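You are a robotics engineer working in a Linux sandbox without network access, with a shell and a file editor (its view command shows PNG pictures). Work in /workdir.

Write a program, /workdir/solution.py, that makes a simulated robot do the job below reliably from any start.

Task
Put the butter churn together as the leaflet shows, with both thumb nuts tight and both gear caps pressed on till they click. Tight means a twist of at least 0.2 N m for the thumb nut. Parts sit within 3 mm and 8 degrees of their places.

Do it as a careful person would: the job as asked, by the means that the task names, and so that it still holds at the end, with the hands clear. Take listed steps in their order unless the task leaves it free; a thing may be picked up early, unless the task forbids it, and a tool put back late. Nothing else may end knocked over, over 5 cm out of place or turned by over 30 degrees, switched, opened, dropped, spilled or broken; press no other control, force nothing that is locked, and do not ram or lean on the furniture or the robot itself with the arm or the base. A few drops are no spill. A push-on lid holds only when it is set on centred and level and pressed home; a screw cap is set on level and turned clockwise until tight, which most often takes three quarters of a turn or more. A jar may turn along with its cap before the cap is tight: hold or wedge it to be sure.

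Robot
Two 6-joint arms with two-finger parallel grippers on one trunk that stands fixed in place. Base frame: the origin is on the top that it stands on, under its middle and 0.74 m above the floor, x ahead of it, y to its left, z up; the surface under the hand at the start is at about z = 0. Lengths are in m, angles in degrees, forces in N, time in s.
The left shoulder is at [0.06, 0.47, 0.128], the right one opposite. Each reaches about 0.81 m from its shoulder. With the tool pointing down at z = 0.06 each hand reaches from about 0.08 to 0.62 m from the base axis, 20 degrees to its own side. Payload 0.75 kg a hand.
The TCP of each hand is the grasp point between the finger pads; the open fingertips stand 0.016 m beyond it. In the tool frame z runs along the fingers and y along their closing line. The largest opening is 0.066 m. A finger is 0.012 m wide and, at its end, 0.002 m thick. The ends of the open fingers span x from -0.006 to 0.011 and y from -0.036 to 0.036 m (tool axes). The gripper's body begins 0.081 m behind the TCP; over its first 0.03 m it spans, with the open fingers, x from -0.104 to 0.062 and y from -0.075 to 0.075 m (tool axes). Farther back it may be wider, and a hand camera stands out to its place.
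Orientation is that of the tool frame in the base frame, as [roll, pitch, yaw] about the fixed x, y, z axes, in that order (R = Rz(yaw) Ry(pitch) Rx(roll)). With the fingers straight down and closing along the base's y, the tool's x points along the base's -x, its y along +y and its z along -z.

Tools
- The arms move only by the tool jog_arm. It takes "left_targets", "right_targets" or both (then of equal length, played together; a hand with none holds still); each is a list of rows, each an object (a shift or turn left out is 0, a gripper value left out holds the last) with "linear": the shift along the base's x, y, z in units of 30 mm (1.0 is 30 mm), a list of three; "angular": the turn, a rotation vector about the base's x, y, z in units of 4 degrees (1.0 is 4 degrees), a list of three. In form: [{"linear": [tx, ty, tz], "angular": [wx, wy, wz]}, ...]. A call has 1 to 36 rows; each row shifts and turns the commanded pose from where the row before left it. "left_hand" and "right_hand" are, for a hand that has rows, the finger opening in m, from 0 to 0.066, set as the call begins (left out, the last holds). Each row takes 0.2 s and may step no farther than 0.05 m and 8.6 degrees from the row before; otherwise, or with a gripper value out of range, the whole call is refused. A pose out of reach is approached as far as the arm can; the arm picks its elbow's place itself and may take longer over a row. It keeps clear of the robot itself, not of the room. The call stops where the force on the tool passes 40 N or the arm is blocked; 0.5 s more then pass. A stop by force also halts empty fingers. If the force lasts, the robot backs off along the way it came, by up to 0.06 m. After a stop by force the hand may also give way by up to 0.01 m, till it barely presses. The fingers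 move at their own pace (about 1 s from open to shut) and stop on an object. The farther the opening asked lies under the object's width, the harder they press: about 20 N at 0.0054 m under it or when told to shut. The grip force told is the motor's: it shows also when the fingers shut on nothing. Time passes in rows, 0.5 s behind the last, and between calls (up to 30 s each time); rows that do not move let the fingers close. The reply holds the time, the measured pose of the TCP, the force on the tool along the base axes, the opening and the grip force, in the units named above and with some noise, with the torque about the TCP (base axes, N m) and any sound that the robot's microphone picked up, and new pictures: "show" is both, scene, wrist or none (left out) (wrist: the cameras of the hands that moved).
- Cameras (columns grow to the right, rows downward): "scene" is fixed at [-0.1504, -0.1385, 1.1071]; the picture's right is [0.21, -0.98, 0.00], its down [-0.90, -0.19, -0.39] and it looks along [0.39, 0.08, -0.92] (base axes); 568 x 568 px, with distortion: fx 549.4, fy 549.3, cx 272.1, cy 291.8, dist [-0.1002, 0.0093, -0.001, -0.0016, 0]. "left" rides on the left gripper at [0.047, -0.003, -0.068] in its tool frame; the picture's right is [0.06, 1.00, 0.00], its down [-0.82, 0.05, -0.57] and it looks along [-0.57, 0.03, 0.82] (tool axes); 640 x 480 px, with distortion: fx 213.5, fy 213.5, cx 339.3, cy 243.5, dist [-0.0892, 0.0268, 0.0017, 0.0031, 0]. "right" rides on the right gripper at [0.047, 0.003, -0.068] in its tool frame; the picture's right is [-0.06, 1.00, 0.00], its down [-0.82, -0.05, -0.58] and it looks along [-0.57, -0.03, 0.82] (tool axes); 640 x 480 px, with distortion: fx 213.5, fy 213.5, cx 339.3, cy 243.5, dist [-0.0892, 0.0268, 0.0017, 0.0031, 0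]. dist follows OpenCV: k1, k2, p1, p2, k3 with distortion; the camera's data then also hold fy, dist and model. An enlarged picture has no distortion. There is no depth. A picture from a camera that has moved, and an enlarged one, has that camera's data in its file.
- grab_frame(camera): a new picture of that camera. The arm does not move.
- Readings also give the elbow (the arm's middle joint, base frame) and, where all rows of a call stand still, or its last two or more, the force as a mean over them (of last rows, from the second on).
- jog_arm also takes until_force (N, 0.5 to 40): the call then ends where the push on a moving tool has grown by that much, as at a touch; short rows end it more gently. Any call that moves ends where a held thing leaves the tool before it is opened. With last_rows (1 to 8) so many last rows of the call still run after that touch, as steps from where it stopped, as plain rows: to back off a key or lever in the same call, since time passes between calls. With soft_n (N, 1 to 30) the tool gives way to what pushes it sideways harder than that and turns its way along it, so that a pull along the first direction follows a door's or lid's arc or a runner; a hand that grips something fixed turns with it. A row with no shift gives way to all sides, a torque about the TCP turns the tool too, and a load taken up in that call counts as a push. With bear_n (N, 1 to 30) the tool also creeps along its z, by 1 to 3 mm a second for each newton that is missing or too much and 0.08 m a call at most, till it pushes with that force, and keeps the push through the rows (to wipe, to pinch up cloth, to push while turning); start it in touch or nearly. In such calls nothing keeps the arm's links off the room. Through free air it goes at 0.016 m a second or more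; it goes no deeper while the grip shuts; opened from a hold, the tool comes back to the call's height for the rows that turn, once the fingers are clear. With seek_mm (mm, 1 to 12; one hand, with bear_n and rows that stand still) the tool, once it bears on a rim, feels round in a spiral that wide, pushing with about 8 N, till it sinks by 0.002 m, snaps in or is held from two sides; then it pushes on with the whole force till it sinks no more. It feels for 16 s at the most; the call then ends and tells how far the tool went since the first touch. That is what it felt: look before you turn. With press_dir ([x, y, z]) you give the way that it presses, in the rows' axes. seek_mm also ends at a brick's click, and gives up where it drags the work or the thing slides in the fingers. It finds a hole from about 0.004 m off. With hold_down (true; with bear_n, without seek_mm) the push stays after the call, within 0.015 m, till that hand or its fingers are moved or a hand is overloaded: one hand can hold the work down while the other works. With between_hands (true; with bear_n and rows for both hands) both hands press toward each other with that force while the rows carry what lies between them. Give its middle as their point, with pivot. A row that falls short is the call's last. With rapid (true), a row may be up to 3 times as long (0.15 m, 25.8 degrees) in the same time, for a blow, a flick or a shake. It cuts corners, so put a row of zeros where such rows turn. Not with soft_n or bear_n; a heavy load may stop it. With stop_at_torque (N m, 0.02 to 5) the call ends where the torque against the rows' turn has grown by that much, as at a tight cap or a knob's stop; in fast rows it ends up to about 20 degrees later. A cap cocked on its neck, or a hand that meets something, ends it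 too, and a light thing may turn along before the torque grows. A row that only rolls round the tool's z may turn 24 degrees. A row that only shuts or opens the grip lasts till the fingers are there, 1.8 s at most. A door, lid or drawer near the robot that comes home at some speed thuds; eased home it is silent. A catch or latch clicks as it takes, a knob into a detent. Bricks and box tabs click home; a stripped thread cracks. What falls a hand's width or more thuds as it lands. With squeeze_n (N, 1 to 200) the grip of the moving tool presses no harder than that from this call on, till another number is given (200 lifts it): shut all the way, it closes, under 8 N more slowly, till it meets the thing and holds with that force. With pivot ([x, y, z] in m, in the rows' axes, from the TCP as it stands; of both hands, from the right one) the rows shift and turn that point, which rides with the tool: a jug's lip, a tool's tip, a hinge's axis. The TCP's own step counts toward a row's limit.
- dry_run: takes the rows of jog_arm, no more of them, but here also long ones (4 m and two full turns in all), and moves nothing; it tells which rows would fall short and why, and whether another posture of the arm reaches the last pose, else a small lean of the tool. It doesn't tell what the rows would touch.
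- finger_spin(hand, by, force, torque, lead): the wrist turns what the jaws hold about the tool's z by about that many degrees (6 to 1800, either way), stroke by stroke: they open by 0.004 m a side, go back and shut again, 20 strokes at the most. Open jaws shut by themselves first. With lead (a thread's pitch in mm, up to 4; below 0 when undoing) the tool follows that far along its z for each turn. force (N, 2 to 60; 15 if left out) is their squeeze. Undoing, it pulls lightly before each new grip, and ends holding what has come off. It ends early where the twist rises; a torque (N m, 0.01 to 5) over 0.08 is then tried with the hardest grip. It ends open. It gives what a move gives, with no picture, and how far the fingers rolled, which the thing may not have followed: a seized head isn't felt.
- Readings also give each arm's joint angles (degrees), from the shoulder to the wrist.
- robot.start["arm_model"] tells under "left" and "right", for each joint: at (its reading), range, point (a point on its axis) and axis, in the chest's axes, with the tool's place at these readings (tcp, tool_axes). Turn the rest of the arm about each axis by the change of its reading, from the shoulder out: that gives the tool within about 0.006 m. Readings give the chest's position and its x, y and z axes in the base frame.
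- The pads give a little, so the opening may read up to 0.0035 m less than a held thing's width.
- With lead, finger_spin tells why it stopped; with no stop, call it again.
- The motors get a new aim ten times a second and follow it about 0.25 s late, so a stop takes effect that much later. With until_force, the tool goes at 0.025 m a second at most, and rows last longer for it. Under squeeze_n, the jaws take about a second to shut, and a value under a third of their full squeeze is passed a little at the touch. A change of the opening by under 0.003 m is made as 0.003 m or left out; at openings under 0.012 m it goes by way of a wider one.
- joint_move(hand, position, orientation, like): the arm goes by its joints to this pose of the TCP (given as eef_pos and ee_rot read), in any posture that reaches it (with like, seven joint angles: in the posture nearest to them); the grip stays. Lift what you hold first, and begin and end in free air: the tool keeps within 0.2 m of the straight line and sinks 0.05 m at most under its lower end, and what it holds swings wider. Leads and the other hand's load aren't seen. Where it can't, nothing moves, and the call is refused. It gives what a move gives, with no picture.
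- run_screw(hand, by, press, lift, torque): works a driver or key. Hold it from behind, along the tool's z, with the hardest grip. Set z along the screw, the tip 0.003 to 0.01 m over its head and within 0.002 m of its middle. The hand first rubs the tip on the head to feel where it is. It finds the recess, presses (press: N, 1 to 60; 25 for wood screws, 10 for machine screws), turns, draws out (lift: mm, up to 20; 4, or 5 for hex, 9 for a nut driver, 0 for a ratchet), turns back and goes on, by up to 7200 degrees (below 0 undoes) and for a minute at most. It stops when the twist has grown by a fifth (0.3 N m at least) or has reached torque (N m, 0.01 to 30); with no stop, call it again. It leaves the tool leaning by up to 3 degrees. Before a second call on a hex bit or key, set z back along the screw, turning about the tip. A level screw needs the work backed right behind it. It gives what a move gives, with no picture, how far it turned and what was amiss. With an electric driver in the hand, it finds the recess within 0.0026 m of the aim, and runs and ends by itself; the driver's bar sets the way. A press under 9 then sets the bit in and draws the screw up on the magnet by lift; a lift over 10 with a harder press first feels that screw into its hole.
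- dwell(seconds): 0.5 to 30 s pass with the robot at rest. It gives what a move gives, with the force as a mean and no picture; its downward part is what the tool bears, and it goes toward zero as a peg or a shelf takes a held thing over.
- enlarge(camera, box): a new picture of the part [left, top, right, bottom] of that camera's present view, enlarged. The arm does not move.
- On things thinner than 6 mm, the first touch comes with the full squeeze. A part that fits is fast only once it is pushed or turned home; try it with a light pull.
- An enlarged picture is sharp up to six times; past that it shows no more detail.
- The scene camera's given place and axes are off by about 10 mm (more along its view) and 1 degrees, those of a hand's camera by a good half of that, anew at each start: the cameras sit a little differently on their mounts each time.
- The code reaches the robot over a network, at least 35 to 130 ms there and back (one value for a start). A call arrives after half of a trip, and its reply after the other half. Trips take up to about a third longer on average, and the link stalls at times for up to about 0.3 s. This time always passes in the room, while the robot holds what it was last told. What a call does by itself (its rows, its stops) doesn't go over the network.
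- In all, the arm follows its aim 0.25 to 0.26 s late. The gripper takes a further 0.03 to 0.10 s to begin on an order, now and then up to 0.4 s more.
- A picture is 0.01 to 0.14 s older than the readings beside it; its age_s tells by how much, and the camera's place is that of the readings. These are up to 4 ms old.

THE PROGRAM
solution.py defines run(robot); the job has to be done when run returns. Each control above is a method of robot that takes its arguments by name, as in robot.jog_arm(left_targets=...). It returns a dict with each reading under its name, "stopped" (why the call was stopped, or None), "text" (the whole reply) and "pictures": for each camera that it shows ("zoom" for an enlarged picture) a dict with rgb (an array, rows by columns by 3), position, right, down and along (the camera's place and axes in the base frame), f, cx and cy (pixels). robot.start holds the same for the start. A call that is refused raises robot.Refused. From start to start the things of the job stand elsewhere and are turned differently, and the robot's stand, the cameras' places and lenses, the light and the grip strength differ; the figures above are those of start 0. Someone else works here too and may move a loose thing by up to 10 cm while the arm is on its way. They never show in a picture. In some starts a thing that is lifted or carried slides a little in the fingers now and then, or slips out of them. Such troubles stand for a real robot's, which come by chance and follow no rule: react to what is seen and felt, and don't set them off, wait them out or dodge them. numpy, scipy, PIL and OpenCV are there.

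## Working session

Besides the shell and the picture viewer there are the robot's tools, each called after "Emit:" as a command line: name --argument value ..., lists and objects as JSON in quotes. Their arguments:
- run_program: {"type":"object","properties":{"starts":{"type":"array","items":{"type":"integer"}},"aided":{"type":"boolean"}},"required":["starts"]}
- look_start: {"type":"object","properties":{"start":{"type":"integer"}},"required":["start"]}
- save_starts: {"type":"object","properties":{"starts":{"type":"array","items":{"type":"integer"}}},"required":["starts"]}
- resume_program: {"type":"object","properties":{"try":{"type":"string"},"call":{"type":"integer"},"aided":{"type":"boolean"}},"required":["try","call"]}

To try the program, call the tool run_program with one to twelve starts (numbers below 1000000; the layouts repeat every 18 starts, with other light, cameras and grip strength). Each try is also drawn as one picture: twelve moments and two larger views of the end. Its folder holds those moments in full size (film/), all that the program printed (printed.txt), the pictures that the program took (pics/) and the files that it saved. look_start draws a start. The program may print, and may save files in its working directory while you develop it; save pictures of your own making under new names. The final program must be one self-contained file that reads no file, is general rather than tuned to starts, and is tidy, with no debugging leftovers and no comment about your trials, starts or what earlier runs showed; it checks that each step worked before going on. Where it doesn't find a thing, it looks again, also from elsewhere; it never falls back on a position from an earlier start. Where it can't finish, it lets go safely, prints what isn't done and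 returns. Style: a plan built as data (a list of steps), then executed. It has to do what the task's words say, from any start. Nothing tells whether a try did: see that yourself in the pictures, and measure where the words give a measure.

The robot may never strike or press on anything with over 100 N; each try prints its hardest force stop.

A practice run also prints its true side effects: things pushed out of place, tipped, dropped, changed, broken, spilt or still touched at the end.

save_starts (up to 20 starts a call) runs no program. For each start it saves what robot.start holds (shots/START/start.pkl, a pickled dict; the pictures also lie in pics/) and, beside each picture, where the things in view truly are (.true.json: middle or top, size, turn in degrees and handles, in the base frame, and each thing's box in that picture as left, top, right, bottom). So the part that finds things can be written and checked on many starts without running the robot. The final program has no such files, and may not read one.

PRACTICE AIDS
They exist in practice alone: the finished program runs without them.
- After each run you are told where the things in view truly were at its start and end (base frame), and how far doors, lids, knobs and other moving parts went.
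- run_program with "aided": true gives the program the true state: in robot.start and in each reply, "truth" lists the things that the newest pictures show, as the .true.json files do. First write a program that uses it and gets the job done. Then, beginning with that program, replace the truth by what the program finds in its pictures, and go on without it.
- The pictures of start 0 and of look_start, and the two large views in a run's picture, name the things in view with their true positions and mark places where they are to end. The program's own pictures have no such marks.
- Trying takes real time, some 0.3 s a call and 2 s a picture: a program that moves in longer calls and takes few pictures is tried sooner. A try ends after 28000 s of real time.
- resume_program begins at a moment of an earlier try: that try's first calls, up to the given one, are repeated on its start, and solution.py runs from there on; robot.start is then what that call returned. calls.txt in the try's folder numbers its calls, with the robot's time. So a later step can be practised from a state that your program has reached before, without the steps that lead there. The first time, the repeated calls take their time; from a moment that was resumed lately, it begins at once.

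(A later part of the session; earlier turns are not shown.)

```bash
cd /workdir && cat src/50_calibrate.py src/60_scene.py src/70_measure.py
```

```text
# ---------------------------------------------------------------- calibration

class Map:
    """A grid over the table's top."""

    def __init__(self, low, high, pitch):
        self.low, self.pitch = np.array(low, float), pitch
        self.points = np.stack(np.meshgrid(*(np.arange(a, b, pitch) for a, b in zip(low, high)), indexing="ij"), -1)

    def sample(self, view, image, height):
        """The image laid out on the grid at that height, and where the view really shows it."""
        points = np.dstack([self.points, np.full(self.points.shape[:2], height)])
        pixels = view.project(points).astype(np.float32)
        ahead = unit(points - view.eye) @ view.frame[:3, 2] > 0.5
        free = cv2.remap(view.free, pixels, None, cv2.INTER_NEAREST) > 0
        return cv2.remap(image, pixels, None, cv2.INTER_LINEAR), ahead & free

    def stencil(self, shape, reach):
        """A function of x and y, sampled at this grid's pitch."""
        steps = np.arange(-(reach // self.pitch), reach // self.pitch + 1) * self.pitch
        return shape(np.stack(np.meshgrid(steps, steps, indexing="ij"), -1)).astype(np.float32)


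def locate_camera(arm):
    """Finds how the camera sits on the hand from its view of the fingers."""
    view = arm.picture(apply(arm.tool, (5, 0, 0)), 48)
    view.frame, view.screens = arm.told_mount, []
    edges = finger_edges(arm.opening)
    guesses = [np.eye(4)] + [place for _, place in slide(view, edges, np.eye(4), 12, keep=2)]
    best = max((fit([view], edges, guess, firmness(8, 8, 3, 3), (24, 14, 9, 6, 4, 3, 2)) for guess in guesses),
               key=lambda found: found.score)
    if best.score > arm.mount_score:
        arm.mount, arm.mount_score = inverse(best.place) @ arm.told_mount, best.score


def board_view(view):
    """The view with the boards in white on black; the red lid counts as hiding them."""
    image = view.image.blurred(1.0)
    red, green, blue = np.moveaxis(image, 2, 0)
    light = image.mean(2)
    mask = (light < 0.6 * np.percentile(light[view.free > 0], 75)) & (red > 1.12 * green) & (red > 1.2 * blue)
    mask = cv2.morphologyEx(mask.astype(np.uint8), cv2.MORPH_OPEN, np.ones((5, 5)))
    mask = cv2.morphologyEx(mask, cv2.MORPH_CLOSE, np.ones((9, 9)))
    result = copy(view)
    result.image = Image(np.dstack([200 * mask] * 3))
    result.free = view.free * cv2.erode((red < 2.5 * green + 15).astype(np.uint8), np.ones((13, 13)))
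    return result


def guess_boards(views):
    """The two boards' rough places: the dasher board is the one farther left."""
    table = Map((20, -760), (600, 600), 8)
    votes, looks = np.zeros((2, *table.points.shape[:2]), np.float32)
    for view in views:
        mask, seen = table.sample(view, view.image.rgb[..., 0], BOARD_HEIGHT)
        votes += seen * (mask / 100 - 1)
        looks += seen
    scores = {}
    for spin in range(-130, -49, 5):
        def square(points):
            reach = np.abs(points @ turn(Z, spin)[:2, :2]).max(-1)
            return (reach < 120) - 1.0 * ((reach > 140) & (reach < 165))
        scores[spin] = cv2.filter2D(votes / (looks + 0.5), -1, table.stencil(square, 240), borderType=cv2.BORDER_CONSTANT)
    spins, scores = list(scores), np.array(list(scores.values()))
    places = []
    for _ in BOARDS:
        spin, *cell = np.unravel_index(scores.argmax(), scores.shape)
        middle = table.points[tuple(cell)]
        places.append(shift(*middle) @ turn(Z, spins[spin]))
        scores[:, np.linalg.norm(table.points - middle, axis=2) < 250] = -np.inf
    return dict(zip(BOARDS, sorted(places, key=lambda place: -place[1, 3])))


def calibrate(arms, views):
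    """Finds the offsets of both arms' joints together with the boards' places, so that the
    boards' edges fit in all views. Gives those places and how well they fit."""
    masks = [board_view(view) for view in views]
    guesses = guess_boards(masks)
    spread = np.r_[[1.5, 0.7, 0.7, 3, 1.5, 3, 0.3, 0.3, 0.3, 0.15, 0.15, 0.15] * 2, [40, 40, 8] * 2]

    def arrange(values):
        for arm, own in zip(arms, values[:24].reshape(2, 12)):
            arm.offsets, arm.flange = own[:6], pose(own[6:9], rotation(np.radians(own[9:])))
        boards = [guess @ shift(x, y) @ turn(Z, spin) for guess, (x, y, spin) in zip(guesses.values(), values[24:].reshape(2, 3))]
        return boards, [view.arm.true(view.reading) @ view.arm.mount for view in views]

    values = np.zeros(len(spread))
    for reach in (40, 40, 28, 20, 14, 14, 10, 10, 8, 8, 8, 7, 7, 7, 7, 7, 7, 6, 6, 5, 5, 4, 4, 3, 3, 2.5, 2.5):
        nudged = [arrange(values + step) for step in 1e-3 * np.eye(len(values))]
        boards, cameras = arrange(values)
        matrix, pull, scores = np.diag(spread ** -2.0), -values / spread ** 2, []
        for (i, view), (j, shape) in product(enumerate(masks if reach > 7 else views), enumerate(BOARDS.values())):
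            view.frame = cameras[i]
            trace = Trace(view, shape, boards[j], limit=200)
            if len(trace.points) < 10:
                continue
            width = 0.4 * reach
            gaps, trust, best = trace.search(reach).pulls(boards[j], width)
            slopes = trace.jacobian(boards[j]) @ np.array(
                [difference(boards[j], cameras[i] @ inverse(c[i]) @ b[j]) * 1e3 for b, c in nudged]).T
            weighted = slopes.T * trace.weight * trace.contour * trust / (9 * width ** 2)
            matrix, pull = matrix + weighted @ slopes, pull + weighted @ gaps
            scores.extend(best[trace.contour])
        values += np.linalg.solve(matrix, pull)
    boards, _ = arrange(values)
    for view in views:
        view.arm.posed(view)
    return dict(zip(BOARDS, boards)), float(np.mean(scores))


# ---------------------------------------------------------------- the table and the ways over it

@dataclass(eq=False)
class Thing:
    """A part. While an arm holds it, `grip` is its pose in that arm's tool frame and `origin` where it
    lay. It is `seen_by` the arm that has measured it since it was last touched, and `fitted` once
    it has been seen on its seat. A cap has `clicked` once it was heard to go home."""

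    kind: Kind
    place: np.ndarray
    grip: np.ndarray = None
    origin: np.ndarray = None
    fitted: bool = False
    clicked: bool = False
    seen_by: Arm = None
    tries: int = 0

    @property
    def middle(self):
        return apply(self.place, self.kind.middle)

    @property
    def tilt(self):
        return angle_between(self.place[:3, 2], Z)


def placed(frame, balls):
    return np.c_[apply(frame, balls[:, :3]), balls[:, 3]]


BOARD_BALLS = {name: shape.balls() for name, shape in BOARDS.items()}
BOARD_BALLS["dasher board"] = np.vstack([BOARD_BALLS["dasher board"], HOLDER_SHAPE.balls()])
LEAFLET_BALLS = np.array([(0.454 * up + 6, y, 0.891 * up, 8) for up in range(0, 300, 14) for y in range(-210, 211, 15)])
ROBOT_BALLS = np.array([(0, 0, z, 60 if z < 60 else 35) for z in range(0, 500, 20)]
                       + [(60 + x, side * 470 + y, z, 10) for side in (1, -1) for radius, z in ((98, 10), (60, 45), (60, 70))
                          for x, y in polar(radius, np.arange(0, 360, 8))])


class Scene:
    """What is known of the table: the fixed things, the parts and the arms."""

    def __init__(self, robot):
        self.robot = robot
        self.arms = [Arm(robot, "left"), Arm(robot, "right")]
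        self.boards = {}
        self.clutter = np.zeros((0, 4))
        self.things = []
        self.seated = {}
        self.false_hints = []
        self.misses = []
        self.surveys = 0

    def fitted(self, kind=None):
        return [thing for thing in self.things if thing.fitted and kind in (None, thing.kind)]

    def loose(self, kind):
        return [thing for thing in self.things if thing.kind is kind and thing not in self.seated.values()]

    def doubt(self, kind, arm, tool):
        """A cost for a grip that is like those that have failed."""
        return 4 * sum((other, hand) == (kind, arm) and twist(tried, tool) < 28 for other, hand, tried in self.misses)

    def letdowns(self, kind, point):
        """How often a close look has found no such part at that point."""
        return sum(other is kind and np.linalg.norm(hint - point) < 15 for other, hint in self.false_hints)

    def homeward(self, point):
        """The level direction from the point to the nearer shoulder."""
        return unit(min(((arm.linkage.shoulder - point) * [1, 1, 0] for arm in self.arms), key=np.linalg.norm))

    def obstacles(self, *without):
        balls = [ROBOT_BALLS, self.clutter] + [placed(place, BOARD_BALLS[name]) for name, place in self.boards.items()]
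        return np.vstack(balls + [placed(thing.place, thing.kind.balls) for thing in self.things
                                  if thing.grip is None and thing not in without])

    def ground(self, points):
        """The height of the table, board or plate under the points."""
        heights = np.zeros(np.shape(points)[:-1])
        slabs = [(place, BOARD_SIZES[name], BOARD_HEIGHT) for name, place in self.boards.items()]
        for place, size, top in slabs + [(stand.place, PLATE_SIZE, PLATE_TOP) for stand in self.fitted(STAND)]:
            heights[np.all(np.abs(apply(inverse(place), points)[..., :2]) < np.array(size) / 2, -1)] = top
        return heights

    def rested(self, kind, place):
        """That place raised or lowered till the part touches the ground, if it is near the ground."""
        points = apply(place, kind.balls[:, :3])
        height = np.min(points[:, 2] - kind.balls[:, 3] * (kind is SHAFT) - self.ground(points))
        return shift(z=-height * (height < 12)) @ place

    def room(self, hulls, frame, obstacles):
        """How far those solids are from the nearest obstacle or from the ground."""
        corners = apply(frame, np.vstack([hull.corners for hull in hulls]))
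        near = obstacles[np.all((obstacles[:, :3] > corners.min(0) - 70) & (obstacles[:, :3] < corners.max(0) + 70), 1)]
        local = apply(inverse(frame), near[:, :3])
        return min(np.min(corners[:, 2] - self.ground(corners)),
                   *(np.min(hull.distance(local) - near[:, 3], initial=40) for hull in hulls))

    def body_room(self, arm, tool, obstacles):
        upper, fore, _ = arm.linkage.frames(arm.angles(tool))
        tall = obstacles[obstacles[:, 2] > 90]
        return min(self.room(GRIPPER_BODY, tool, obstacles), *(self.room([ARM_LINK], link, tall) for link in (upper, fore)))

    def travel_room(self, arm, tool, obstacles):
        rooms = [self.body_room(arm, tool, obstacles), self.room(fingers(round(max(arm.opening, arm.jaws))), tool, obstacles)]
        rooms += [self.room([arm.load.kind.hull], tool @ arm.load.grip, obstacles)] if arm.load else []
        return min(rooms)

    def route(self, arm, goal):
        """The lowest way to the goal that keeps clear of everything, as legs of joint angles."""
        obstacles = self.obstacles()
        ends = [arm.tool, goal]
        rooms = [self.travel_room(arm, end, obstacles) for end in ends]
        best, best_margin = None, -np.inf
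        heights = 0, 80, 120, 160, 200, 240, 280, 310
        for height, inward, ahead in (*product(heights, (0, 90), [0]), *product(heights, [0], [270])):
            high = [arm.raised(shift(max(ahead - end[0, 3], 0) * (ahead > 0)) @ end, height, inward) for end in ends]
            stops = [arm.angles(end) for end in (ends[0], *high, goal)]
            legs = [arm.sweep(first, last) for first, last in zip(stops, stops[1:]) if np.abs(last - first).max() > 0.01]
            margin = np.inf
            for angles in sum(legs, []):
                tool = arm.linkage.tool(angles + arm.offsets)
                needed = min(25, *(room + 0.2 * gap(tool, end) - 2 for room, end in zip(rooms, ends)))
                margin = min(margin, (self.travel_room(arm, tool, obstacles) - needed) / max(needed, 8))
                if margin < min(best_margin, 0):
                    break
            if margin > best_margin:
                best, best_margin = legs, margin
            if margin >= 0:
                break
        if best_margin < -1:
            raise Setback(f"the {arm.name} arm has no free way")
        return best

    def travel(self, arm, goal, jaws=None):
        """Takes the arm to the goal, once the other arm is out of the way."""
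        self.park(self.arms[arm is self.arms[0]])
        self.move(arm, goal, jaws)

    def move(self, arm, goal, jaws=None):
        if jaws is not None:
            arm.jaws = jaws
        for _ in range(3):
            arm.follow([arm.linkage.tool(angles) for leg in self.route(arm, goal) for angles in leg + leg[-1:]] or [arm.reading], jaws)
            if gap(arm.tool, goal) < 25 and twist(arm.tool, goal) < 8:
                return
        raise Setback(f"the {arm.name} arm did not get where it was going")

    def park(self, arm):
        goal = upright((240, np.sign(arm.linkage.shoulder[1]) * 540, 260))
        if gap(arm.tool, goal) > 30:
            self.move(arm, goal, 66)


# ---------------------------------------------------------------- close looks

CLOSE, FAR = (16, 10, 7, 5, 3), (6, 4, 3, 2.5, 2)
VIEWPOINTS = [(0, 0), *polar(22, np.arange(4) * 90), *polar(45, np.arange(8) * 45 + 22), *polar(75, np.arange(8) * 45)]
PAST_THE_LID = [*polar(120, np.arange(8) * 45 + 22)]


def merit(found):
    return (found.score - 0.15) * found.count ** 0.4


def rough_fits(views, shape, guesses, prior, reach, screens, reaches):
    """Fits from the guesses and from their likeliest shifts by up to `reach` mm, each with its guess; the best first."""
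    starts = [(guess, guess) for guess in guesses if len(guesses) < 20]
    shifted = [(score, guess, place) for guess in guesses if reach
               for score, place in slide(views[0], shape, guess, reach, screens, keep=2)]
    starts += [entry[1:] for entry in sorted(shifted, key=lambda entry: -entry[0])[:24]]
    found = [(fit(views, shape, place, prior, reaches, screens, guess), guess) for guess, place in starts or [(guesses[0],) * 2]]
    return sorted(found, key=lambda pair: -merit(pair[0]))


def best_fit(views, shape, guesses, prior, reach, screens=(), reaches=CLOSE):
    rough = rough_fits(views, shape, guesses, prior, reach, screens, reaches[:2])
    fine = [fit(views, shape, found.place, prior, reaches[2:], screens, guess) for found, guess in rough[:5]]
    for found in fine:
        singles = [fit([view], shape, found.place, firmness(0.5, 0.5, 0.3, 0.3), reaches[2:], screens) for view in views]
        found.score = sum(single.score * single.count for single in singles) / (sum(single.count for single in singles) + 1e-9)
    return max(fine, key=merit)


def triangulate(views, kind, place, reach, screens):
    """Moves the part to where the views' lines of sight to it meet. Gives that place, and the views
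    each moved by the little that its line misses it."""
    middle, lines = apply(place, kind.middle), []
    for view in views:
        found, _ = rough_fits([view], kind.shape, [place], firmness(5, 5, 2, 2), reach, screens, CLOSE[1:4])[0]
        point = apply(found.place, kind.middle)
        ray = unit(point - view.eye)
        lines.append((np.eye(3) - np.outer(ray, ray), point - middle))
    way = np.linalg.solve(sum(across for across, _ in lines) + 0.003 * np.eye(3), sum(across @ point for across, point in lines))
    return pose(way) @ place, [view.shifted(limited(across @ (way - point), 1.3)) for view, (across, point) in zip(views, lines)]


def spun(kind, place):
    """The place, and those near it that a fit could not tell from it by itself."""
    return [place @ turn(Z, spin) for spin in ((0, -kind.ripple / 3, kind.ripple / 3) if 0 < kind.ripple < 45 else (0,))]


def insight(view, shape, place, point, radius):
    """How much the shape's edges near that point tell of its position, as an information matrix.
    It counts for little unless the picture holds all that is near."""
    trace = Trace(view, shape, place, limit=400)
    if not len(trace.points):
        return 1e-3 * np.eye(3)
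    near = np.exp(-np.sum((apply(place, trace.points) - point) ** 2, 1) / radius ** 2)
    whole = view.shows(point + radius * np.vstack([np.eye(3), -np.eye(3)])).mean() ** 6
    slopes = trace.jacobian(place)[:, :3]
    return whole * (slopes.T * trace.weight * near) @ slopes + 1e-3 * np.eye(3)


def stereo(scene, arm, base, shape, place, points, radius):
    """Takes pictures of the shape round each of the points, from those two poses near `base` that
    tell most. The last ones taken come first."""
    obstacles, options = scene.obstacles(), []
    for offset in VIEWPOINTS + (PAST_THE_LID if arm.load and arm.load.kind is LID else []):
        tools = (shift(*offset, up) @ base for up in (0, 20, 45, 80))
        tool = next((t for t in tools if arm.slack(t) > 2 and scene.travel_room(arm, t, obstacles) > 17), None)
        if tool is not None:
            options.append((tool, np.array([insight(arm.foreseen(tool), shape, place, point, 0.7 * radius) for point in points])))
    pairs = sorted(combinations(options, 2), key=lambda two: np.einsum("kii->", np.linalg.inv(two[0][1] + two[1][1])))
    pair = next((two for two in pairs[:40] if all(arm.reaches(tool) for tool, _ in two)), None)
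    if pair is None:
        raise Setback("there is no place to look from")
    views = []
    for tool, _ in sorted(pair, key=lambda option: -gap(option[0], base)):
        scene.travel(arm, tool)
        views += [arm.picture(point, radius) for point in points]
    return views[::-1]


def spins(kind):
    """Turns about the part's axis, so many that a fit from one of them finds the true one."""
    span = kind.period or kind.ripple
    return [turn(Z, spin) for spin in np.arange(0, span, np.clip(kind.ripple / 3, span / 32, 15))] if span else [np.eye(4)]


def tumbles(kind):
    """Turns to all the directions that the part's axis may have."""
    count = int(np.clip(0.12 * kind.size ** 2, 70, 400)) if kind.tumble > 45 else 170
    heights = 1 - 2 * (np.arange(count) + 0.5) / count
    directions = np.c_[polar(np.sqrt(1 - heights ** 2), 137.508 * np.arange(count)), heights]
    rolls = spins(kind)[:{GEAR: 3, NUT: 1, SHAFT: 1}.get(kind)]
    return [swing(Z, direction) @ roll for direction in directions if angle_between(direction, Z) < kind.tumble + 3 for roll in rolls]


def mistakable(kind):
    """Moves that leave much of the part's outline as it was."""
    if kind is SHAFT:
        return [shift(z=along) @ kind.turned(turn(X, flip)) for along in range(-24, 25, 6) for flip in (0, 180)]
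    return spins(kind) + [kind.turned(turn(X, 180))] * (kind.tumble == 180)


def find_pose(views, kind, guesses, reach, screens):
    """Finds how a part of that kind lies: in each view alone, and then in all of them."""
    leads = [found.place for view in views
             for found, _ in rough_fits([view], kind.shape, guesses, firmness(10, 10, 12, 8), reach, screens, CLOSE[:3])[:2]]
    found = None
    for _ in range(2):
        options = [triangulate(views, kind, place, reach, screens) for place in leads]
        options = [(fit(seen, kind.shape, place, firmness(4, 4, 8, 8), CLOSE, screens), seen) for place, seen in options]
        found, seen = max(options + [(found, seen)] if found else options, key=lambda option: merit(option[0]))
        others = [found.place @ move for move in mistakable(kind)]
        leads = [best_fit(seen, kind.shape, others, firmness(4, 4, 5, 5), 3, screens).place]
    return found if kind is not GEAR else keyed(seen, found, screens)


def keyed(views, gear, screens=()):
    """The gear's fit, turned by whole teeth so that its square hole fits too."""
    scores = {spin: fit(views, GEAR_HOLE, gear.place @ turn(Z, spin), firmness(0.1, 0.1, 0.1, 0.5), (4, 3), screens).score
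              for spin in (0, -GEAR.ripple, GEAR.ripple)}
    gear.place = gear.place @ turn(Z, max(scores, key=lambda spin: scores[spin] + 0.06 * (spin == 0)))
    return gear


def measure_loose(scene, arm, thing, base):
    """Finds how a loose part lies, and makes sure that it is the right part."""
    views = stereo(scene, arm, base, thing.kind.shape, thing.place, [thing.middle], 1.15 * thing.kind.size + 16)
    thing.place, thing.seen_by = recognise(scene, views, thing), arm


def recognise(scene, views, thing):
    kind = thing.kind
    screens = [(other.kind.shape, other.place) for other in scene.fitted() if gap(other.place, thing.place) < 200]

    def search(other, middle, turns, reach=18):
        guesses = [scene.rested(other, pose(middle) @ axes @ pose(-other.middle)) for axes in turns]
        return find_pose(views, other, guesses, reach, screens)

    known = pose(axes=thing.place)
    leaning = [turn(np.r_[polar(1, 45 * i), 0], tip) @ known for i in range(8) for tip in (7, 14) if kind.size > 30]
    found = search(kind, thing.middle, spun(kind, known) + spins(kind) + leaning)
    needed = (0.4 if kind is LID else 0.46) - 0.04 * min(scene.letdowns(kind, thing.middle), 2)
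    if found.score < needed + 0.06 or kind.size < 20 and angle_between(found.place[:3, 2], Z) > 4:
        found = max(found, search(kind, thing.middle, tumbles(kind)), key=merit)
    middle = apply(found.place, kind.middle)
    rivals = [search(other, middle, [pose(axes=found.place) @ spin for spin in spins(other)[:3]], 4)
              for other in LOOKALIKES if kind in LOOKALIKES and other is not kind]
    twins = [other for other in scene.fitted(kind) if np.linalg.norm(other.middle - middle) < 12]
    if found.score < needed or found.count < 70 or twins or any(rival.score > found.score + 0.05 for rival in rivals):
        scene.false_hints.append((kind, thing.middle))
        raise Lost(f"the {kind.name} is not where it was seen")
    return kind.alike(found.place, swing(Z, Z + 0.3 * scene.homeward(middle)))


def measure_load(arm):
    """Finds how the part sits in the fingers; False if it cannot be made out."""
    thing, kind = arm.load, arm.load.kind
    if arm.opening < min(kind.width, kind.height) - 5:
        arm.unload()
        raise Lost(f"the {kind.name} is not in the fingers")
    view = arm.picture(apply(arm.tool @ thing.grip, kind.middle), 1.3 * kind.size + 4)
    view.screens = [screen for screen in view.screens if screen[0] is not kind.shape]
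    found = best_fit([view], kind.shape, spun(kind, view.tool @ thing.grip), firmness(2, 2, 4, 5), 6)
    if found.score < 0.5:
        pivots = [pose(PAD) @ turn(Y, tip) @ pose(-PAD) for tip in (-32, -20, -10, 10, 20, 32)]
        found = max(found, best_fit([view], kind.shape, [view.tool @ pivot @ thing.grip for pivot in pivots],
                                    firmness(4, 4, 6, 6), 10), key=merit)
    if kind is GEAR:
        found = keyed([view], found)
    if found.score > 0.36:
        thing.grip = inverse(view.tool) @ kind.alike(found.place, view.tool @ thing.grip)
    thing.place = view.tool @ thing.grip
    return found.score > 0.36


def churn_shape(scene):
    """All that is put together so far, in the stand's frame."""
    stand, *parts = scene.fitted()
    shape = STAND.shape
    for part in parts:
        within = inverse(stand.place) @ part.place
        shape = shape.joined(part.kind.shape, pose(within[:3, 3]) @ turn(Z, heading(within)))
    return shape


def measure_churn(scene, views, spin, reach, screens=()):
    """Finds the place of the stand with all that is on it; `spin` is how well its turn is known."""
    shape, place = churn_shape(scene), scene.fitted(STAND)[0].place
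    level = pose(place[:3, 3]) @ turn(Z, heading(place))
    guesses = [level @ turn(Z, share * spin) for share in ((0, -2, 2) if spin > 1 else (0,))]
    found = best_fit(views, shape, guesses, firmness(reach / 2, 1.5, 0.05, spin), reach, screens)
    if found.score < 0.24:
        raise Lost("the stand is not where it was")
    move_churn(scene, found.place)


def move_churn(scene, place):
    correction = place @ inverse(scene.fitted(STAND)[0].place)
    for thing in {*scene.fitted(), *scene.seated.values()}:
        thing.place = correction @ thing.place


def measure_fitted(scene, views, thing, guesses, prior, reach):
    screens = [(other.kind.shape, other.place) for other in scene.fitted() if other is not thing]
    return best_fit(views, thing.kind.shape, guesses, prior, reach, screens)
```

```bash
cd /workdir && cat src/72_search.py src/75_ways.py
```

```text
# ---------------------------------------------------------------- searching the table

LOOKOUTS = ((280, 620, 15), (300, 470, 0), (190, 310, 0), (330, 290, 45), (350, 100, -10), (200, 90, -50), (250, 260, -80))
LEFT_LIMIT = 535
HUES = {"red": (1.09, 0.05, 0.3), "green": (-0.85, -0.43, 0.3), "blue": (-0.46, 0.75, 0.25),
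        "brass": (0.02, -0.5, 0.18), "white": (-0.14, 0.28, 0.1), "table": (0.03, 0.02, 0.13), "drab": (0.03, 0.02, 0.35)}


def look_around(scene):
    """A round of pictures from both hands; each round is taken from somewhat other places."""
    dx, dy = polar(25 * (scene.surveys > 0), 137.5 * scene.surveys)
    swivel = 15 * ((scene.surveys + 1) % 3 - 1)
    scene.surveys += 1
    views = []
    for arm in scene.arms:
        scene.park(arm)
    for arm, side in zip(scene.arms, (1, -1)):
        for x, y, azimuth in LOOKOUTS:
            if arm.mount_score < 0.8:
                locate_camera(arm)
            scene.travel(arm, upright((x + dx, min(side * y + dy, LEFT_LIMIT), 255), side * azimuth + swivel), 66)
            views.append(arm.survey_picture())
    return views


def tones(scene, views):
    """For each view an image of redness, blueness and brightness, as compared with the table's."""
    sides = [place[1, 3] for place in scene.boards.values()]
    table = Map((100, min(sides) - 150), (460, max(sides) + 150), 8)
    bare = scene.ground(np.dstack([table.points, table.points[..., :1]])) == 0
    mixer = np.float32([[1, 0, 1 / 3], [-1, -1, 1 / 3], [0, 1, 1 / 3]])
    images = [np.log(view.image.blurred(0.6) + 8) @ mixer for view in views]
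    samples = {arm: [] for arm in scene.arms}
    for view, image in zip(views, images):
        flat, seen = table.sample(view, image, 0)
        samples[view.arm].append(flat[seen & bare])
    medians = {arm: np.median(np.vstack(found), 0) for arm, found in samples.items()}
    return [image - medians[view.arm] for view, image in zip(views, images)]


def on_feet(scene, points, margin):
    feet = [(arm.linkage.shoulder, 100) for arm in scene.arms] + [(0 * Z, 60)]
    return np.any([np.linalg.norm(points[..., :2] - foot[:2], axis=-1) < radius + margin for foot, radius in feet], 0)


class Chart(Map):
    """What a round of pictures shows at one height, seen from above: how much each spot has each
    hue and, as "wood", how much it stands out from its ground."""

    def __init__(self, scene, views, images, low, high, height):
        super().__init__(low, high, 2)
        self.height = height
        self.ground = scene.ground(np.dstack([self.points, self.points[..., :1]])).astype(np.float32)
        plain = cv2.morphologyEx(self.ground, cv2.MORPH_GRADIENT, np.ones((9, 9))) == 0
        self.cues, total = dict.fromkeys([*HUES, "wood"], 0), 0.02
        for view, image in zip(views, images):
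            flat, seen = self.sample(view, image, height)
            redness, blueness, light = np.moveaxis(flat, 2, 0)
            weight = seen / (1 + np.sum((self.points - view.eye[:2]) ** 2, 2, dtype=np.float32) / (view.eye[2] - height) ** 2) ** 3
            total += weight
            for hue, (red, blue, spread) in HUES.items():
                self.cues[hue] += weight * np.exp(-((redness - red) ** 2 + (blueness - blue) ** 2) / (2 * spread ** 2))
            board = self.ground == BOARD_HEIGHT
            for region in (seen & board, seen & ~board):
                light = light - region * (np.median(light[region]) if region.any() else 0)
            level = cv2.medianBlur(np.clip(128 + 100 * light * seen, 0, 255).astype(np.uint8), 35) / 100 - 1.28
            self.cues["wood"] += weight * np.where(plain, np.clip(np.abs(light - level) / 0.22 - 0.25, 0, 1), 0.15)
        self.cues = {name: np.float32(cue / total) for name, cue in self.cues.items()}
        self.cues["foreign"], dyed = (np.float32(1 - 0.02 / total - self.cues[hue]) for hue in ("table", "drab"))
        self.cues["brass"] += 0.4 * self.cues["white"]
        busy = ((dyed > 0.5) | (self.cues["wood"] > 0.5) & (self.ground == 0)) & ~on_feet(scene, self.points, 15)
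        self.cloth = np.uint8(busy)
        for operation, size in ((cv2.MORPH_CLOSE, 13), (cv2.MORPH_OPEN, 21)):
            self.cloth = cv2.morphologyEx(self.cloth, operation, cv2.getStructuringElement(cv2.MORPH_ELLIPSE, (size, size)))

    def match(self, cue, shape, reach):
        """How much more of the cue lies where the shape is 1 than where it is -1, for each spot."""
        stencil = self.stencil(shape, reach)
        stencil = np.where(stencil > 0, 1 / np.sum(stencil > 0), stencil / np.sum(stencil < 0))
        return cv2.filter2D(self.cues[cue], -1, stencil, borderType=cv2.BORDER_CONSTANT)

    def hints(self, kind):
        """Score, middle and turn of the spots that look like a part of that kind."""
        turns = {PADDLE: spins(kind), SHAFT: [turn(Z, spin) @ turn(Y, 90) for spin in range(0, 180, 9)]}.get(kind, [np.eye(4)])

        def outline(axes):
            def shape(points):
                local = apply(inverse(axes), np.c_[points.reshape(-1, 2), np.full(points[..., 0].size, -100)]) + kind.middle
                inside = kind.shape.hides(local, 1e6 * axes[2, :3]).reshape(points.shape[:2])
                away = cv2.distanceTransform(np.uint8(~inside), cv2.DIST_L2, 3) * self.pitch
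                return inside - 1.0 * ((away > 5) & (away < 16))
            return shape

        scores = np.array([self.match(kind.hue, outline(axes), int(kind.size) + 16) for axes in turns])
        best = scores.max(0)
        cells = np.argwhere((best == cv2.dilate(best, np.ones((13, 13)))) & (best > 0.1))
        heights = self.ground + (5 if kind is SHAFT else kind.height / 2) if self.height < 20 else 0 * best + self.height
        return [(best[i, j], np.r_[self.points[i, j], heights[i, j]], turns[scores[:, i, j].argmax()]) for i, j in cells]


def nearest_views(views, point, count=3):
    seeing = [view for view in views if view.shows(np.array([point]))[0]] or views
    return sorted(seeing, key=lambda view: np.linalg.norm(view.eye - point))[:count]


def find_stand(scene, views):
    """The stand is looked for where it was or, at first, between the boards."""
    if scene.fitted():
        guesses = [scene.fitted(STAND)[0].place @ turn(Z, spin) for spin in range(-30, 31, 6)]
    else:
        middle = np.mean([place[:3, 3] for place in scene.boards.values()], 0)
        guesses = [pose(middle) @ turn(Z, spin) for spin in range(-132, -45, 6)]
        scene.things.insert(0, Thing(STAND, guesses[0], fitted=True))
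    near, shape, starts = nearest_views(views, guesses[0][:3, 3], 6), churn_shape(scene), []
    for view in near:
        slid = sorted((hit for guess in guesses for hit in slide(view, shape, guess, 130)), key=lambda hit: -hit[0])
        starts += [shift(*view.on_level(view.project(apply(place, 20 * Z)), 20)[:2]) @ pose(axes=place) for _, place in slid[:3]]
    found = best_fit(near[:5], shape, starts + [guesses[len(guesses) // 2]], firmness(15, 1, 0.1, 5), 0, reaches=(10, 6, 4, 3, 2))
    if found.score < 0.25:
        raise Lost("the stand is not to be seen")
    move_churn(scene, found.place)


def find_leaflet(chart):
    """The place of the middle of the leaflet's foot."""
    def foot(spin):
        def shape(points):
            ahead, aside = np.moveaxis(points @ turn(Z, spin)[:2, :2], -1, 0)
            behind, within = (ahead > 4) & (ahead < 40), np.abs(aside) < 205
            return (behind & within) - 1.0 * (within & (ahead < -4) & (ahead > -40) | behind & (np.abs(np.abs(aside) - 270) < 50))
        return shape

    turns = range(-15, 16, 3)
    scores = np.array([chart.match("foreign", foot(spin), 330) for spin in turns]) * (chart.points[..., 0] > 400)
    spin, *cell = np.unravel_index(scores.argmax(), scores.shape)
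    return shift(*chart.points[tuple(cell)] - [4, 0]) @ turn(Z, turns[spin])


def out_of_bounds(scene, leaflet, points):
    """Which points lie on the robot's feet or behind the leaflet's foot."""
    ahead, aside, _ = apply(inverse(leaflet), points).T
    return (ahead > 0) & (np.abs(aside) < 260) | on_feet(scene, points, 5)


def find_clutter(scene, chart, leaflet):
    """Balls for the leaflet and for other large things that have no part in the job."""
    heights = np.minimum(3 * chart.pitch * cv2.distanceTransform(chart.cloth, cv2.DIST_L2, 3), 55)[::5, ::5]
    points = np.dstack([chart.points[::5, ::5], heights - 5])[heights > 0]
    keep = ~out_of_bounds(scene, leaflet, points)
    for thing in scene.things:
        keep &= np.linalg.norm((points - thing.middle)[:, :2], axis=1) > thing.kind.size + 25
    return np.vstack([placed(leaflet, LEAFLET_BALLS), np.c_[points[keep], np.full(keep.sum(), 5)]])


def find_parts(scene, views, charts, leaflet, wanted):
    """Puts a thing into the scene for each of the kinds, at its likeliest spot."""
    stand = scene.fitted(STAND)[0]
    cloth = cv2.blur(np.float32(charts[0].cloth), (35, 35))

    def credit(kind, score, middle):
        taken = [other for other in scene.things if (kind.hue in (other.kind.hue, "wood") or {kind, other.kind} <= {*LOOKALIKES, WHEEL})
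                 and np.linalg.norm(other.middle - middle) < (8 if other.fitted and middle[2] > 20 else other.kind.radius + 8)]
        bearing = kind is BUSHING and middle[2] < 110 and np.linalg.norm((middle - stand.middle)[:2]) < 62
        if taken or bearing or out_of_bounds(scene, leaflet, middle):
            return 0
        cell = tuple(np.clip((middle[:2] - charts[0].low) / charts[0].pitch, 0, np.array(cloth.shape) - 1).astype(int))
        amid_cloth = cloth[cell] ** 2 * (kind not in (LID, WHEEL) and middle[2] < 25)
        return score * 0.3 ** (scene.letdowns(kind, middle) + 3 * amid_cloth + (middle[2] > 25) / 3)

    def sightings(kind):
        hints = [hint for chart in (charts if kind.hue != "wood" else charts[:1]) for hint in chart.hints(kind)]
        if kind is SHAFT:
            hints.append((1, apply(scene.boards["dasher board"], (*HOLDER, HOLDER_FLOOR)) + kind.middle, np.eye(4)))
        rated = sorted(((credit(kind, *hint[:2]), *hint[1:]) for hint in hints), key=lambda hint: -hint[0])
        for rating, middle, axes in [hint for hint in rated[:7] if hint[0] > 0.05 * rated[0][0]]:
            turns = [axes, axes @ turn(Y, 180)] if axes[2, 2] < 0.5 else [axes] if kind is PADDLE else spins(kind)
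            guesses = [pose(middle) @ axes @ pose(-kind.middle) for axes in turns]
            found = best_fit(nearest_views(views, middle), kind.shape, guesses, firmness(5, 3, 3, 6), 8, reaches=FAR)
            yield np.log(found.score * rating + 1e-6), Thing(kind, found.place)

    def worth(choice):
        things = [thing for _, thing in choice if thing]
        clashes = sum(np.linalg.norm(a.middle - b.middle) < a.kind.radius + 4 for a, b in combinations(things, 2))
        return sum(value for value, _ in choice) - 100 * clashes

    for group in ((LID,), (WHEEL,), (CAP,), (SPACER,), LOOKALIKES, (SHAFT,), (PADDLE,)):
        seen = {kind: [*sightings(kind), (-20, None)] for kind in group if kind in wanted}
        choice = max(product(*(seen[kind] for kind in wanted if kind in group)), key=worth)
        scene.things += [thing for _, thing in choice if thing]


def study(scene, views, wanted):
    find_stand(scene, views)
    scene.things = [thing for thing in scene.things if thing.fitted or thing in scene.seated.values()]
    images = tones(scene, views)
    middle = scene.fitted(STAND)[0].middle[:2]
    charts = [Chart(scene, views, images, (10, -830), (640, 830), 15)]
    if scene.surveys > 1:
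        charts += [Chart(scene, views, images, middle - 130, middle + 130, height) for height in (32, 60, 85, 110, 135, 155)]
    leaflet = find_leaflet(charts[0])
    find_parts(scene, views, charts, leaflet, wanted)
    scene.clutter = find_clutter(scene, charts[0], leaflet)
    return charts, leaflet


def survey(scene, wanted):
    """Looks over the whole table for the boards, the stand, the leaflet and the wanted kinds of parts."""
    views = look_around(scene)
    boards, score = calibrate(scene.arms, views)
    if score < 0.3:
        raise Lost("the boards are not to be seen")
    scene.boards = boards
    study(scene, views, wanted)


# ---------------------------------------------------------------- choosing arm and grip

LEANS = (0, 10, -10, 20, -20, 30, -30, 40, -40, 50, -50, 60, -60, 75, -75, 90, -90, 110, -110, 135, -135)
STEEPEST = 56


@dataclass
class Way:
    """How a part is to be carried: `grip` is its pose in the tool frame, `end` where it is let go.
    That is its seat if the way is `direct`, or else a spot where it can be taken anew."""

    cost: float = np.inf
    arm: Arm = None
    grip: np.ndarray = None
    jaws: float = 0.0
    end: np.ndarray = None
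    direct: bool = False


def slant(tool):
    return angle_between(tool[:3, 2], -Z)


def laid(kind, spot, axes):
    """The part with those axes, resting on that spot."""
    x, y, _ = apply(axes, kind.middle)
    return pose(spot) @ shift(-x, -y, -apply(axes, kind.hull.corners)[:, 2].min()) @ axes


class Planner:
    """Weighs the ways to take a part and to put it somewhere."""

    def __init__(self, scene, thing):
        self.scene, self.thing, self.kind = scene, thing, thing.kind
        self.obstacles = scene.obstacles(thing)
        self.known = {}

    def strain(self, arm, tool, rise, jaws):
        """What it costs to come down to that pose from `rise` mm above: little where the arm is far
        from its limits and from all obstacles."""
        key = (arm.name, rise, jaws, *np.round(tool[:3] * [20, 20, 20, 1]).ravel())
            tools = tool, shift(z=rise) @ tool
            slack = min(map(arm.slack, tools))
            body = min(self.scene.body_room(arm, end, self.obstacles) for end in tools) if slack > 2 else 0
            tips = self.scene.room(fingers(round(jaws)), tool, self.obstacles) if body > 3 else -np.inf
            self.known[key] = np.inf if tips < -1.5 else (
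                25 / (slack - 1.5) + 30 / (body - 2) + 3 / max(tips, 0.8) + 10 * max(0.8 - tips, 0)
                + np.abs(arm.angles(tool)[[3, 5]]) @ [1 / 60, 1 / 120] + (slant(tool) / 20) ** 2)

    def best_pose(self, tools, rise, jaws):
        """The arm that gets to one of those poses most easily, and that pose."""
        options = [(self.strain(arm, tool, rise, jaws) + gap(arm.tool, tool) / 150, arm, tool)
                   for arm, tool in product(self.scene.arms, tools)]
        for cost, arm, tool in sorted(options, key=lambda option: option[0])[:20]:
            if cost < np.inf and arm.reaches(tool):
                return arm, tool
        raise Setback(f"no hand gets to the {self.kind.name}")

    def best_end(self, arm, grip, ends):
        """The cheapest of the ends, which come as cost, place and height of the approach."""
        back = inverse(grip)
        return min(((cost + self.strain(arm, end @ back, rise, self.kind.width + 8), end) for cost, end, rise in ends
                    if slant(end @ back) < STEEPEST or self.kind is SHAFT), key=lambda pair: pair[0], default=(np.inf, None))

    def holds(self, start):
        """The tool poses that pinch the part in that place, each with a cost for how it leans against
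        the part's axis. The fingertips are kept off the ground, and off what a tilted part leans on."""
        kind = self.kind
        tips = np.vstack(finger_points(FINGER_EDGE[1:4], kind.width))
        dodges = (0, 0), (3, 0), (-2, 0), (0, 2.5), (3, 2.5)
        for lean, azimuth, (along, up) in product(LEANS, kind.azimuths, dodges[:None if start is self.thing.place and self.thing.tilt > 8 else 1]):
            point = kind.grip + (along + 3 * np.sin(np.radians(abs(lean))) * (abs(lean) < 60)) * Z
            point[2] = point[2] if abs(lean) <= 90 else kind.height - point[2]
            tool = start @ upright(point, azimuth, lean) @ pose(-PAD)
            if slant(tool) < STEEPEST and (abs(lean) > 45 or not along and not up):
                corners = apply(tool, tips)
                lift = max(up, 1.2 - np.min(corners[:, 2] - self.scene.ground(corners)))
                if lift < apply(start, point)[2] - corners[:, 2].min() - 2.3:
                    yield min(abs(lean) / 20, 3) ** 2 + 2 * (lean < 0) + abs(along) / 2 + up, shift(z=lift) @ tool

    def best_way(self, start, ends_for, limit=np.inf):
        """The cheapest way from that place to one of the ends that a grip allows."""
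        scene, kind, best = self.scene, self.kind, Way(limit)
        own = placed(start, kind.balls)
        for (cost, tool), arm in product(sorted(self.holds(start), key=lambda hold: hold[0] + (slant(hold[1]) / 20) ** 2), scene.arms):
            if start is self.thing.place:
                cost += 2 * (self.thing.seen_by not in (arm, None)) + scene.doubt(kind, arm, tool)
            if cost + (slant(tool) / 20) ** 2 + 3 > best.cost:
                continue
            strain, jaws = min((self.strain(arm, tool, 40, kind.width + play) + 30 / play, kind.width + play) for play in (16, 9))
            if cost + strain + 2 < best.cost and all(scene.room(fingers(round(jaws)), shift(z=up) @ tool, own) > 0.8 for up in (0, 6, 14)):
                grip = inverse(tool) @ start
                last, end = self.best_end(arm, grip, ends_for(grip))
                if cost + strain + last < best.cost and all(map(arm.reaches, (tool, shift(z=40) @ tool, end @ inverse(grip)))):
                    best = Way(cost + strain + last, arm, grip, jaws, end)
        return best

    def spots(self, seat):
        """Bare places on the table or a board, those best for a change of grip first."""
        scene, radius = self.scene, max(self.kind.radius, self.kind.height / 2)
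        sides = [place[1, 3] for place in scene.boards.values()]
        points = Map((120, min(sides) - 60), (420, max(sides) + 60), 15).points.reshape(-1, 2)
        points = np.c_[points, scene.ground(np.c_[points, 0 * points[:, 0]])]
        tall = np.clip(self.obstacles[:, 2] - 30, 0, 100) * 0.4
        free = np.array([np.min(np.linalg.norm(self.obstacles[:, :2] - p[:2], axis=1) - self.obstacles[:, 3] - tall) for p in points])

        def effort(*places):
            return np.min([np.max(np.broadcast_arrays(*(np.linalg.norm((p - arm.linkage.shoulder)[..., :2], axis=-1) + extra
                                                        for p, extra in places), 520), 0) for arm in scene.arms], 0)

        rating = (effort((self.thing.middle, 0), (points, 0)) + 2 * effort((points, 0), (seat[:3, 3], 30))
                  - np.minimum(free - radius, 45) + 0.05 * np.linalg.norm(points - self.thing.middle, axis=1))
        rating[(free < radius + 14) | (points[:, 2] > BOARD_HEIGHT)] = np.inf
        while np.isfinite(rating.min()):
            spot = points[rating.argmin()]
            rating[np.linalg.norm(points - spot, axis=1) < 40] = np.inf
            yield spot

    def rests(self, spot, seat):
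        """How the part may wait on that spot, the best way first: turned as on its seat, or lying
        with its top toward the nearer shoulder, from where a hand can stand it up."""
        standing, lying = turn(Z, heading(seat)), swing(Z, self.scene.homeward(spot))
        return [lying] if self.kind is SHAFT else [standing] + [lying] * int(self.thing.tilt > 35)

    def ends_on(self, spot, rest, grip):
        """Ways to set the part down so that it comes to that rest; it may be tipped a little as it
        is let go, and turned otherwise."""
        closing, lying = inverse(grip)[:3, 1], rest[2, 2] < 0.5
        tips = (0, 14, -14) if lying and self.kind is not SHAFT else (0, 14, -14, 28, -28)
        for angle, tip in product((90, -90) if lying else (0,), tips):
            if slant(turn(closing, angle + tip) @ inverse(grip)) < STEEPEST:
                for spin in range(0, 360, 15):
                    settled = turn(Z, spin) @ turn(closing, angle)
                    askew = twist(settled, rest) if self.kind.period == 360 else angle_between(settled[:3, 2], rest[:3, 2])
                    if askew < 40 or self.kind is SHAFT or not lying:
                        yield (tip / 10) ** 2 + (askew / 30) ** 2, laid(self.kind, spot, settled @ turn(closing, tip)), 30

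    def ends_anyhow(self, spot, seat, grip):
        """Ways to be rid of the part on that spot: at a rest if the grip allows it, or else as it hangs."""
        for rest in self.rests(spot, seat):
            yield from self.ends_on(spot, rest, grip)
        for azimuth in range(0, 360, 30):
            yield 40, laid(self.kind, spot, pose(axes=upright(spot, azimuth) @ grip)), 30

    def plan(self, seat):
        """The best way to the seat, or to a rest from which the remainder is easier."""
        start, place = self.thing.place, seat.place(self.scene)
        best = self.best_way(start, lambda grip: seat.ends(place))
        best.direct, total = True, best.cost
        for spot in islice(self.spots(place), 4 * (best.cost > 18)):
            ends_for, remainder = lambda grip: seat.ends(place), 0
            for rest in self.rests(spot, place):
                onward = self.best_way(laid(self.kind, spot, rest), ends_for, total - remainder - 13)
                if not onward.arm:
                    break
                ends_for, remainder = partial(self.ends_on, spot, rest), remainder + onward.cost + 8
                first = self.best_way(start, ends_for, total - remainder)
                if first.arm:
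                    best, total = first, first.cost + remainder
        return best
```

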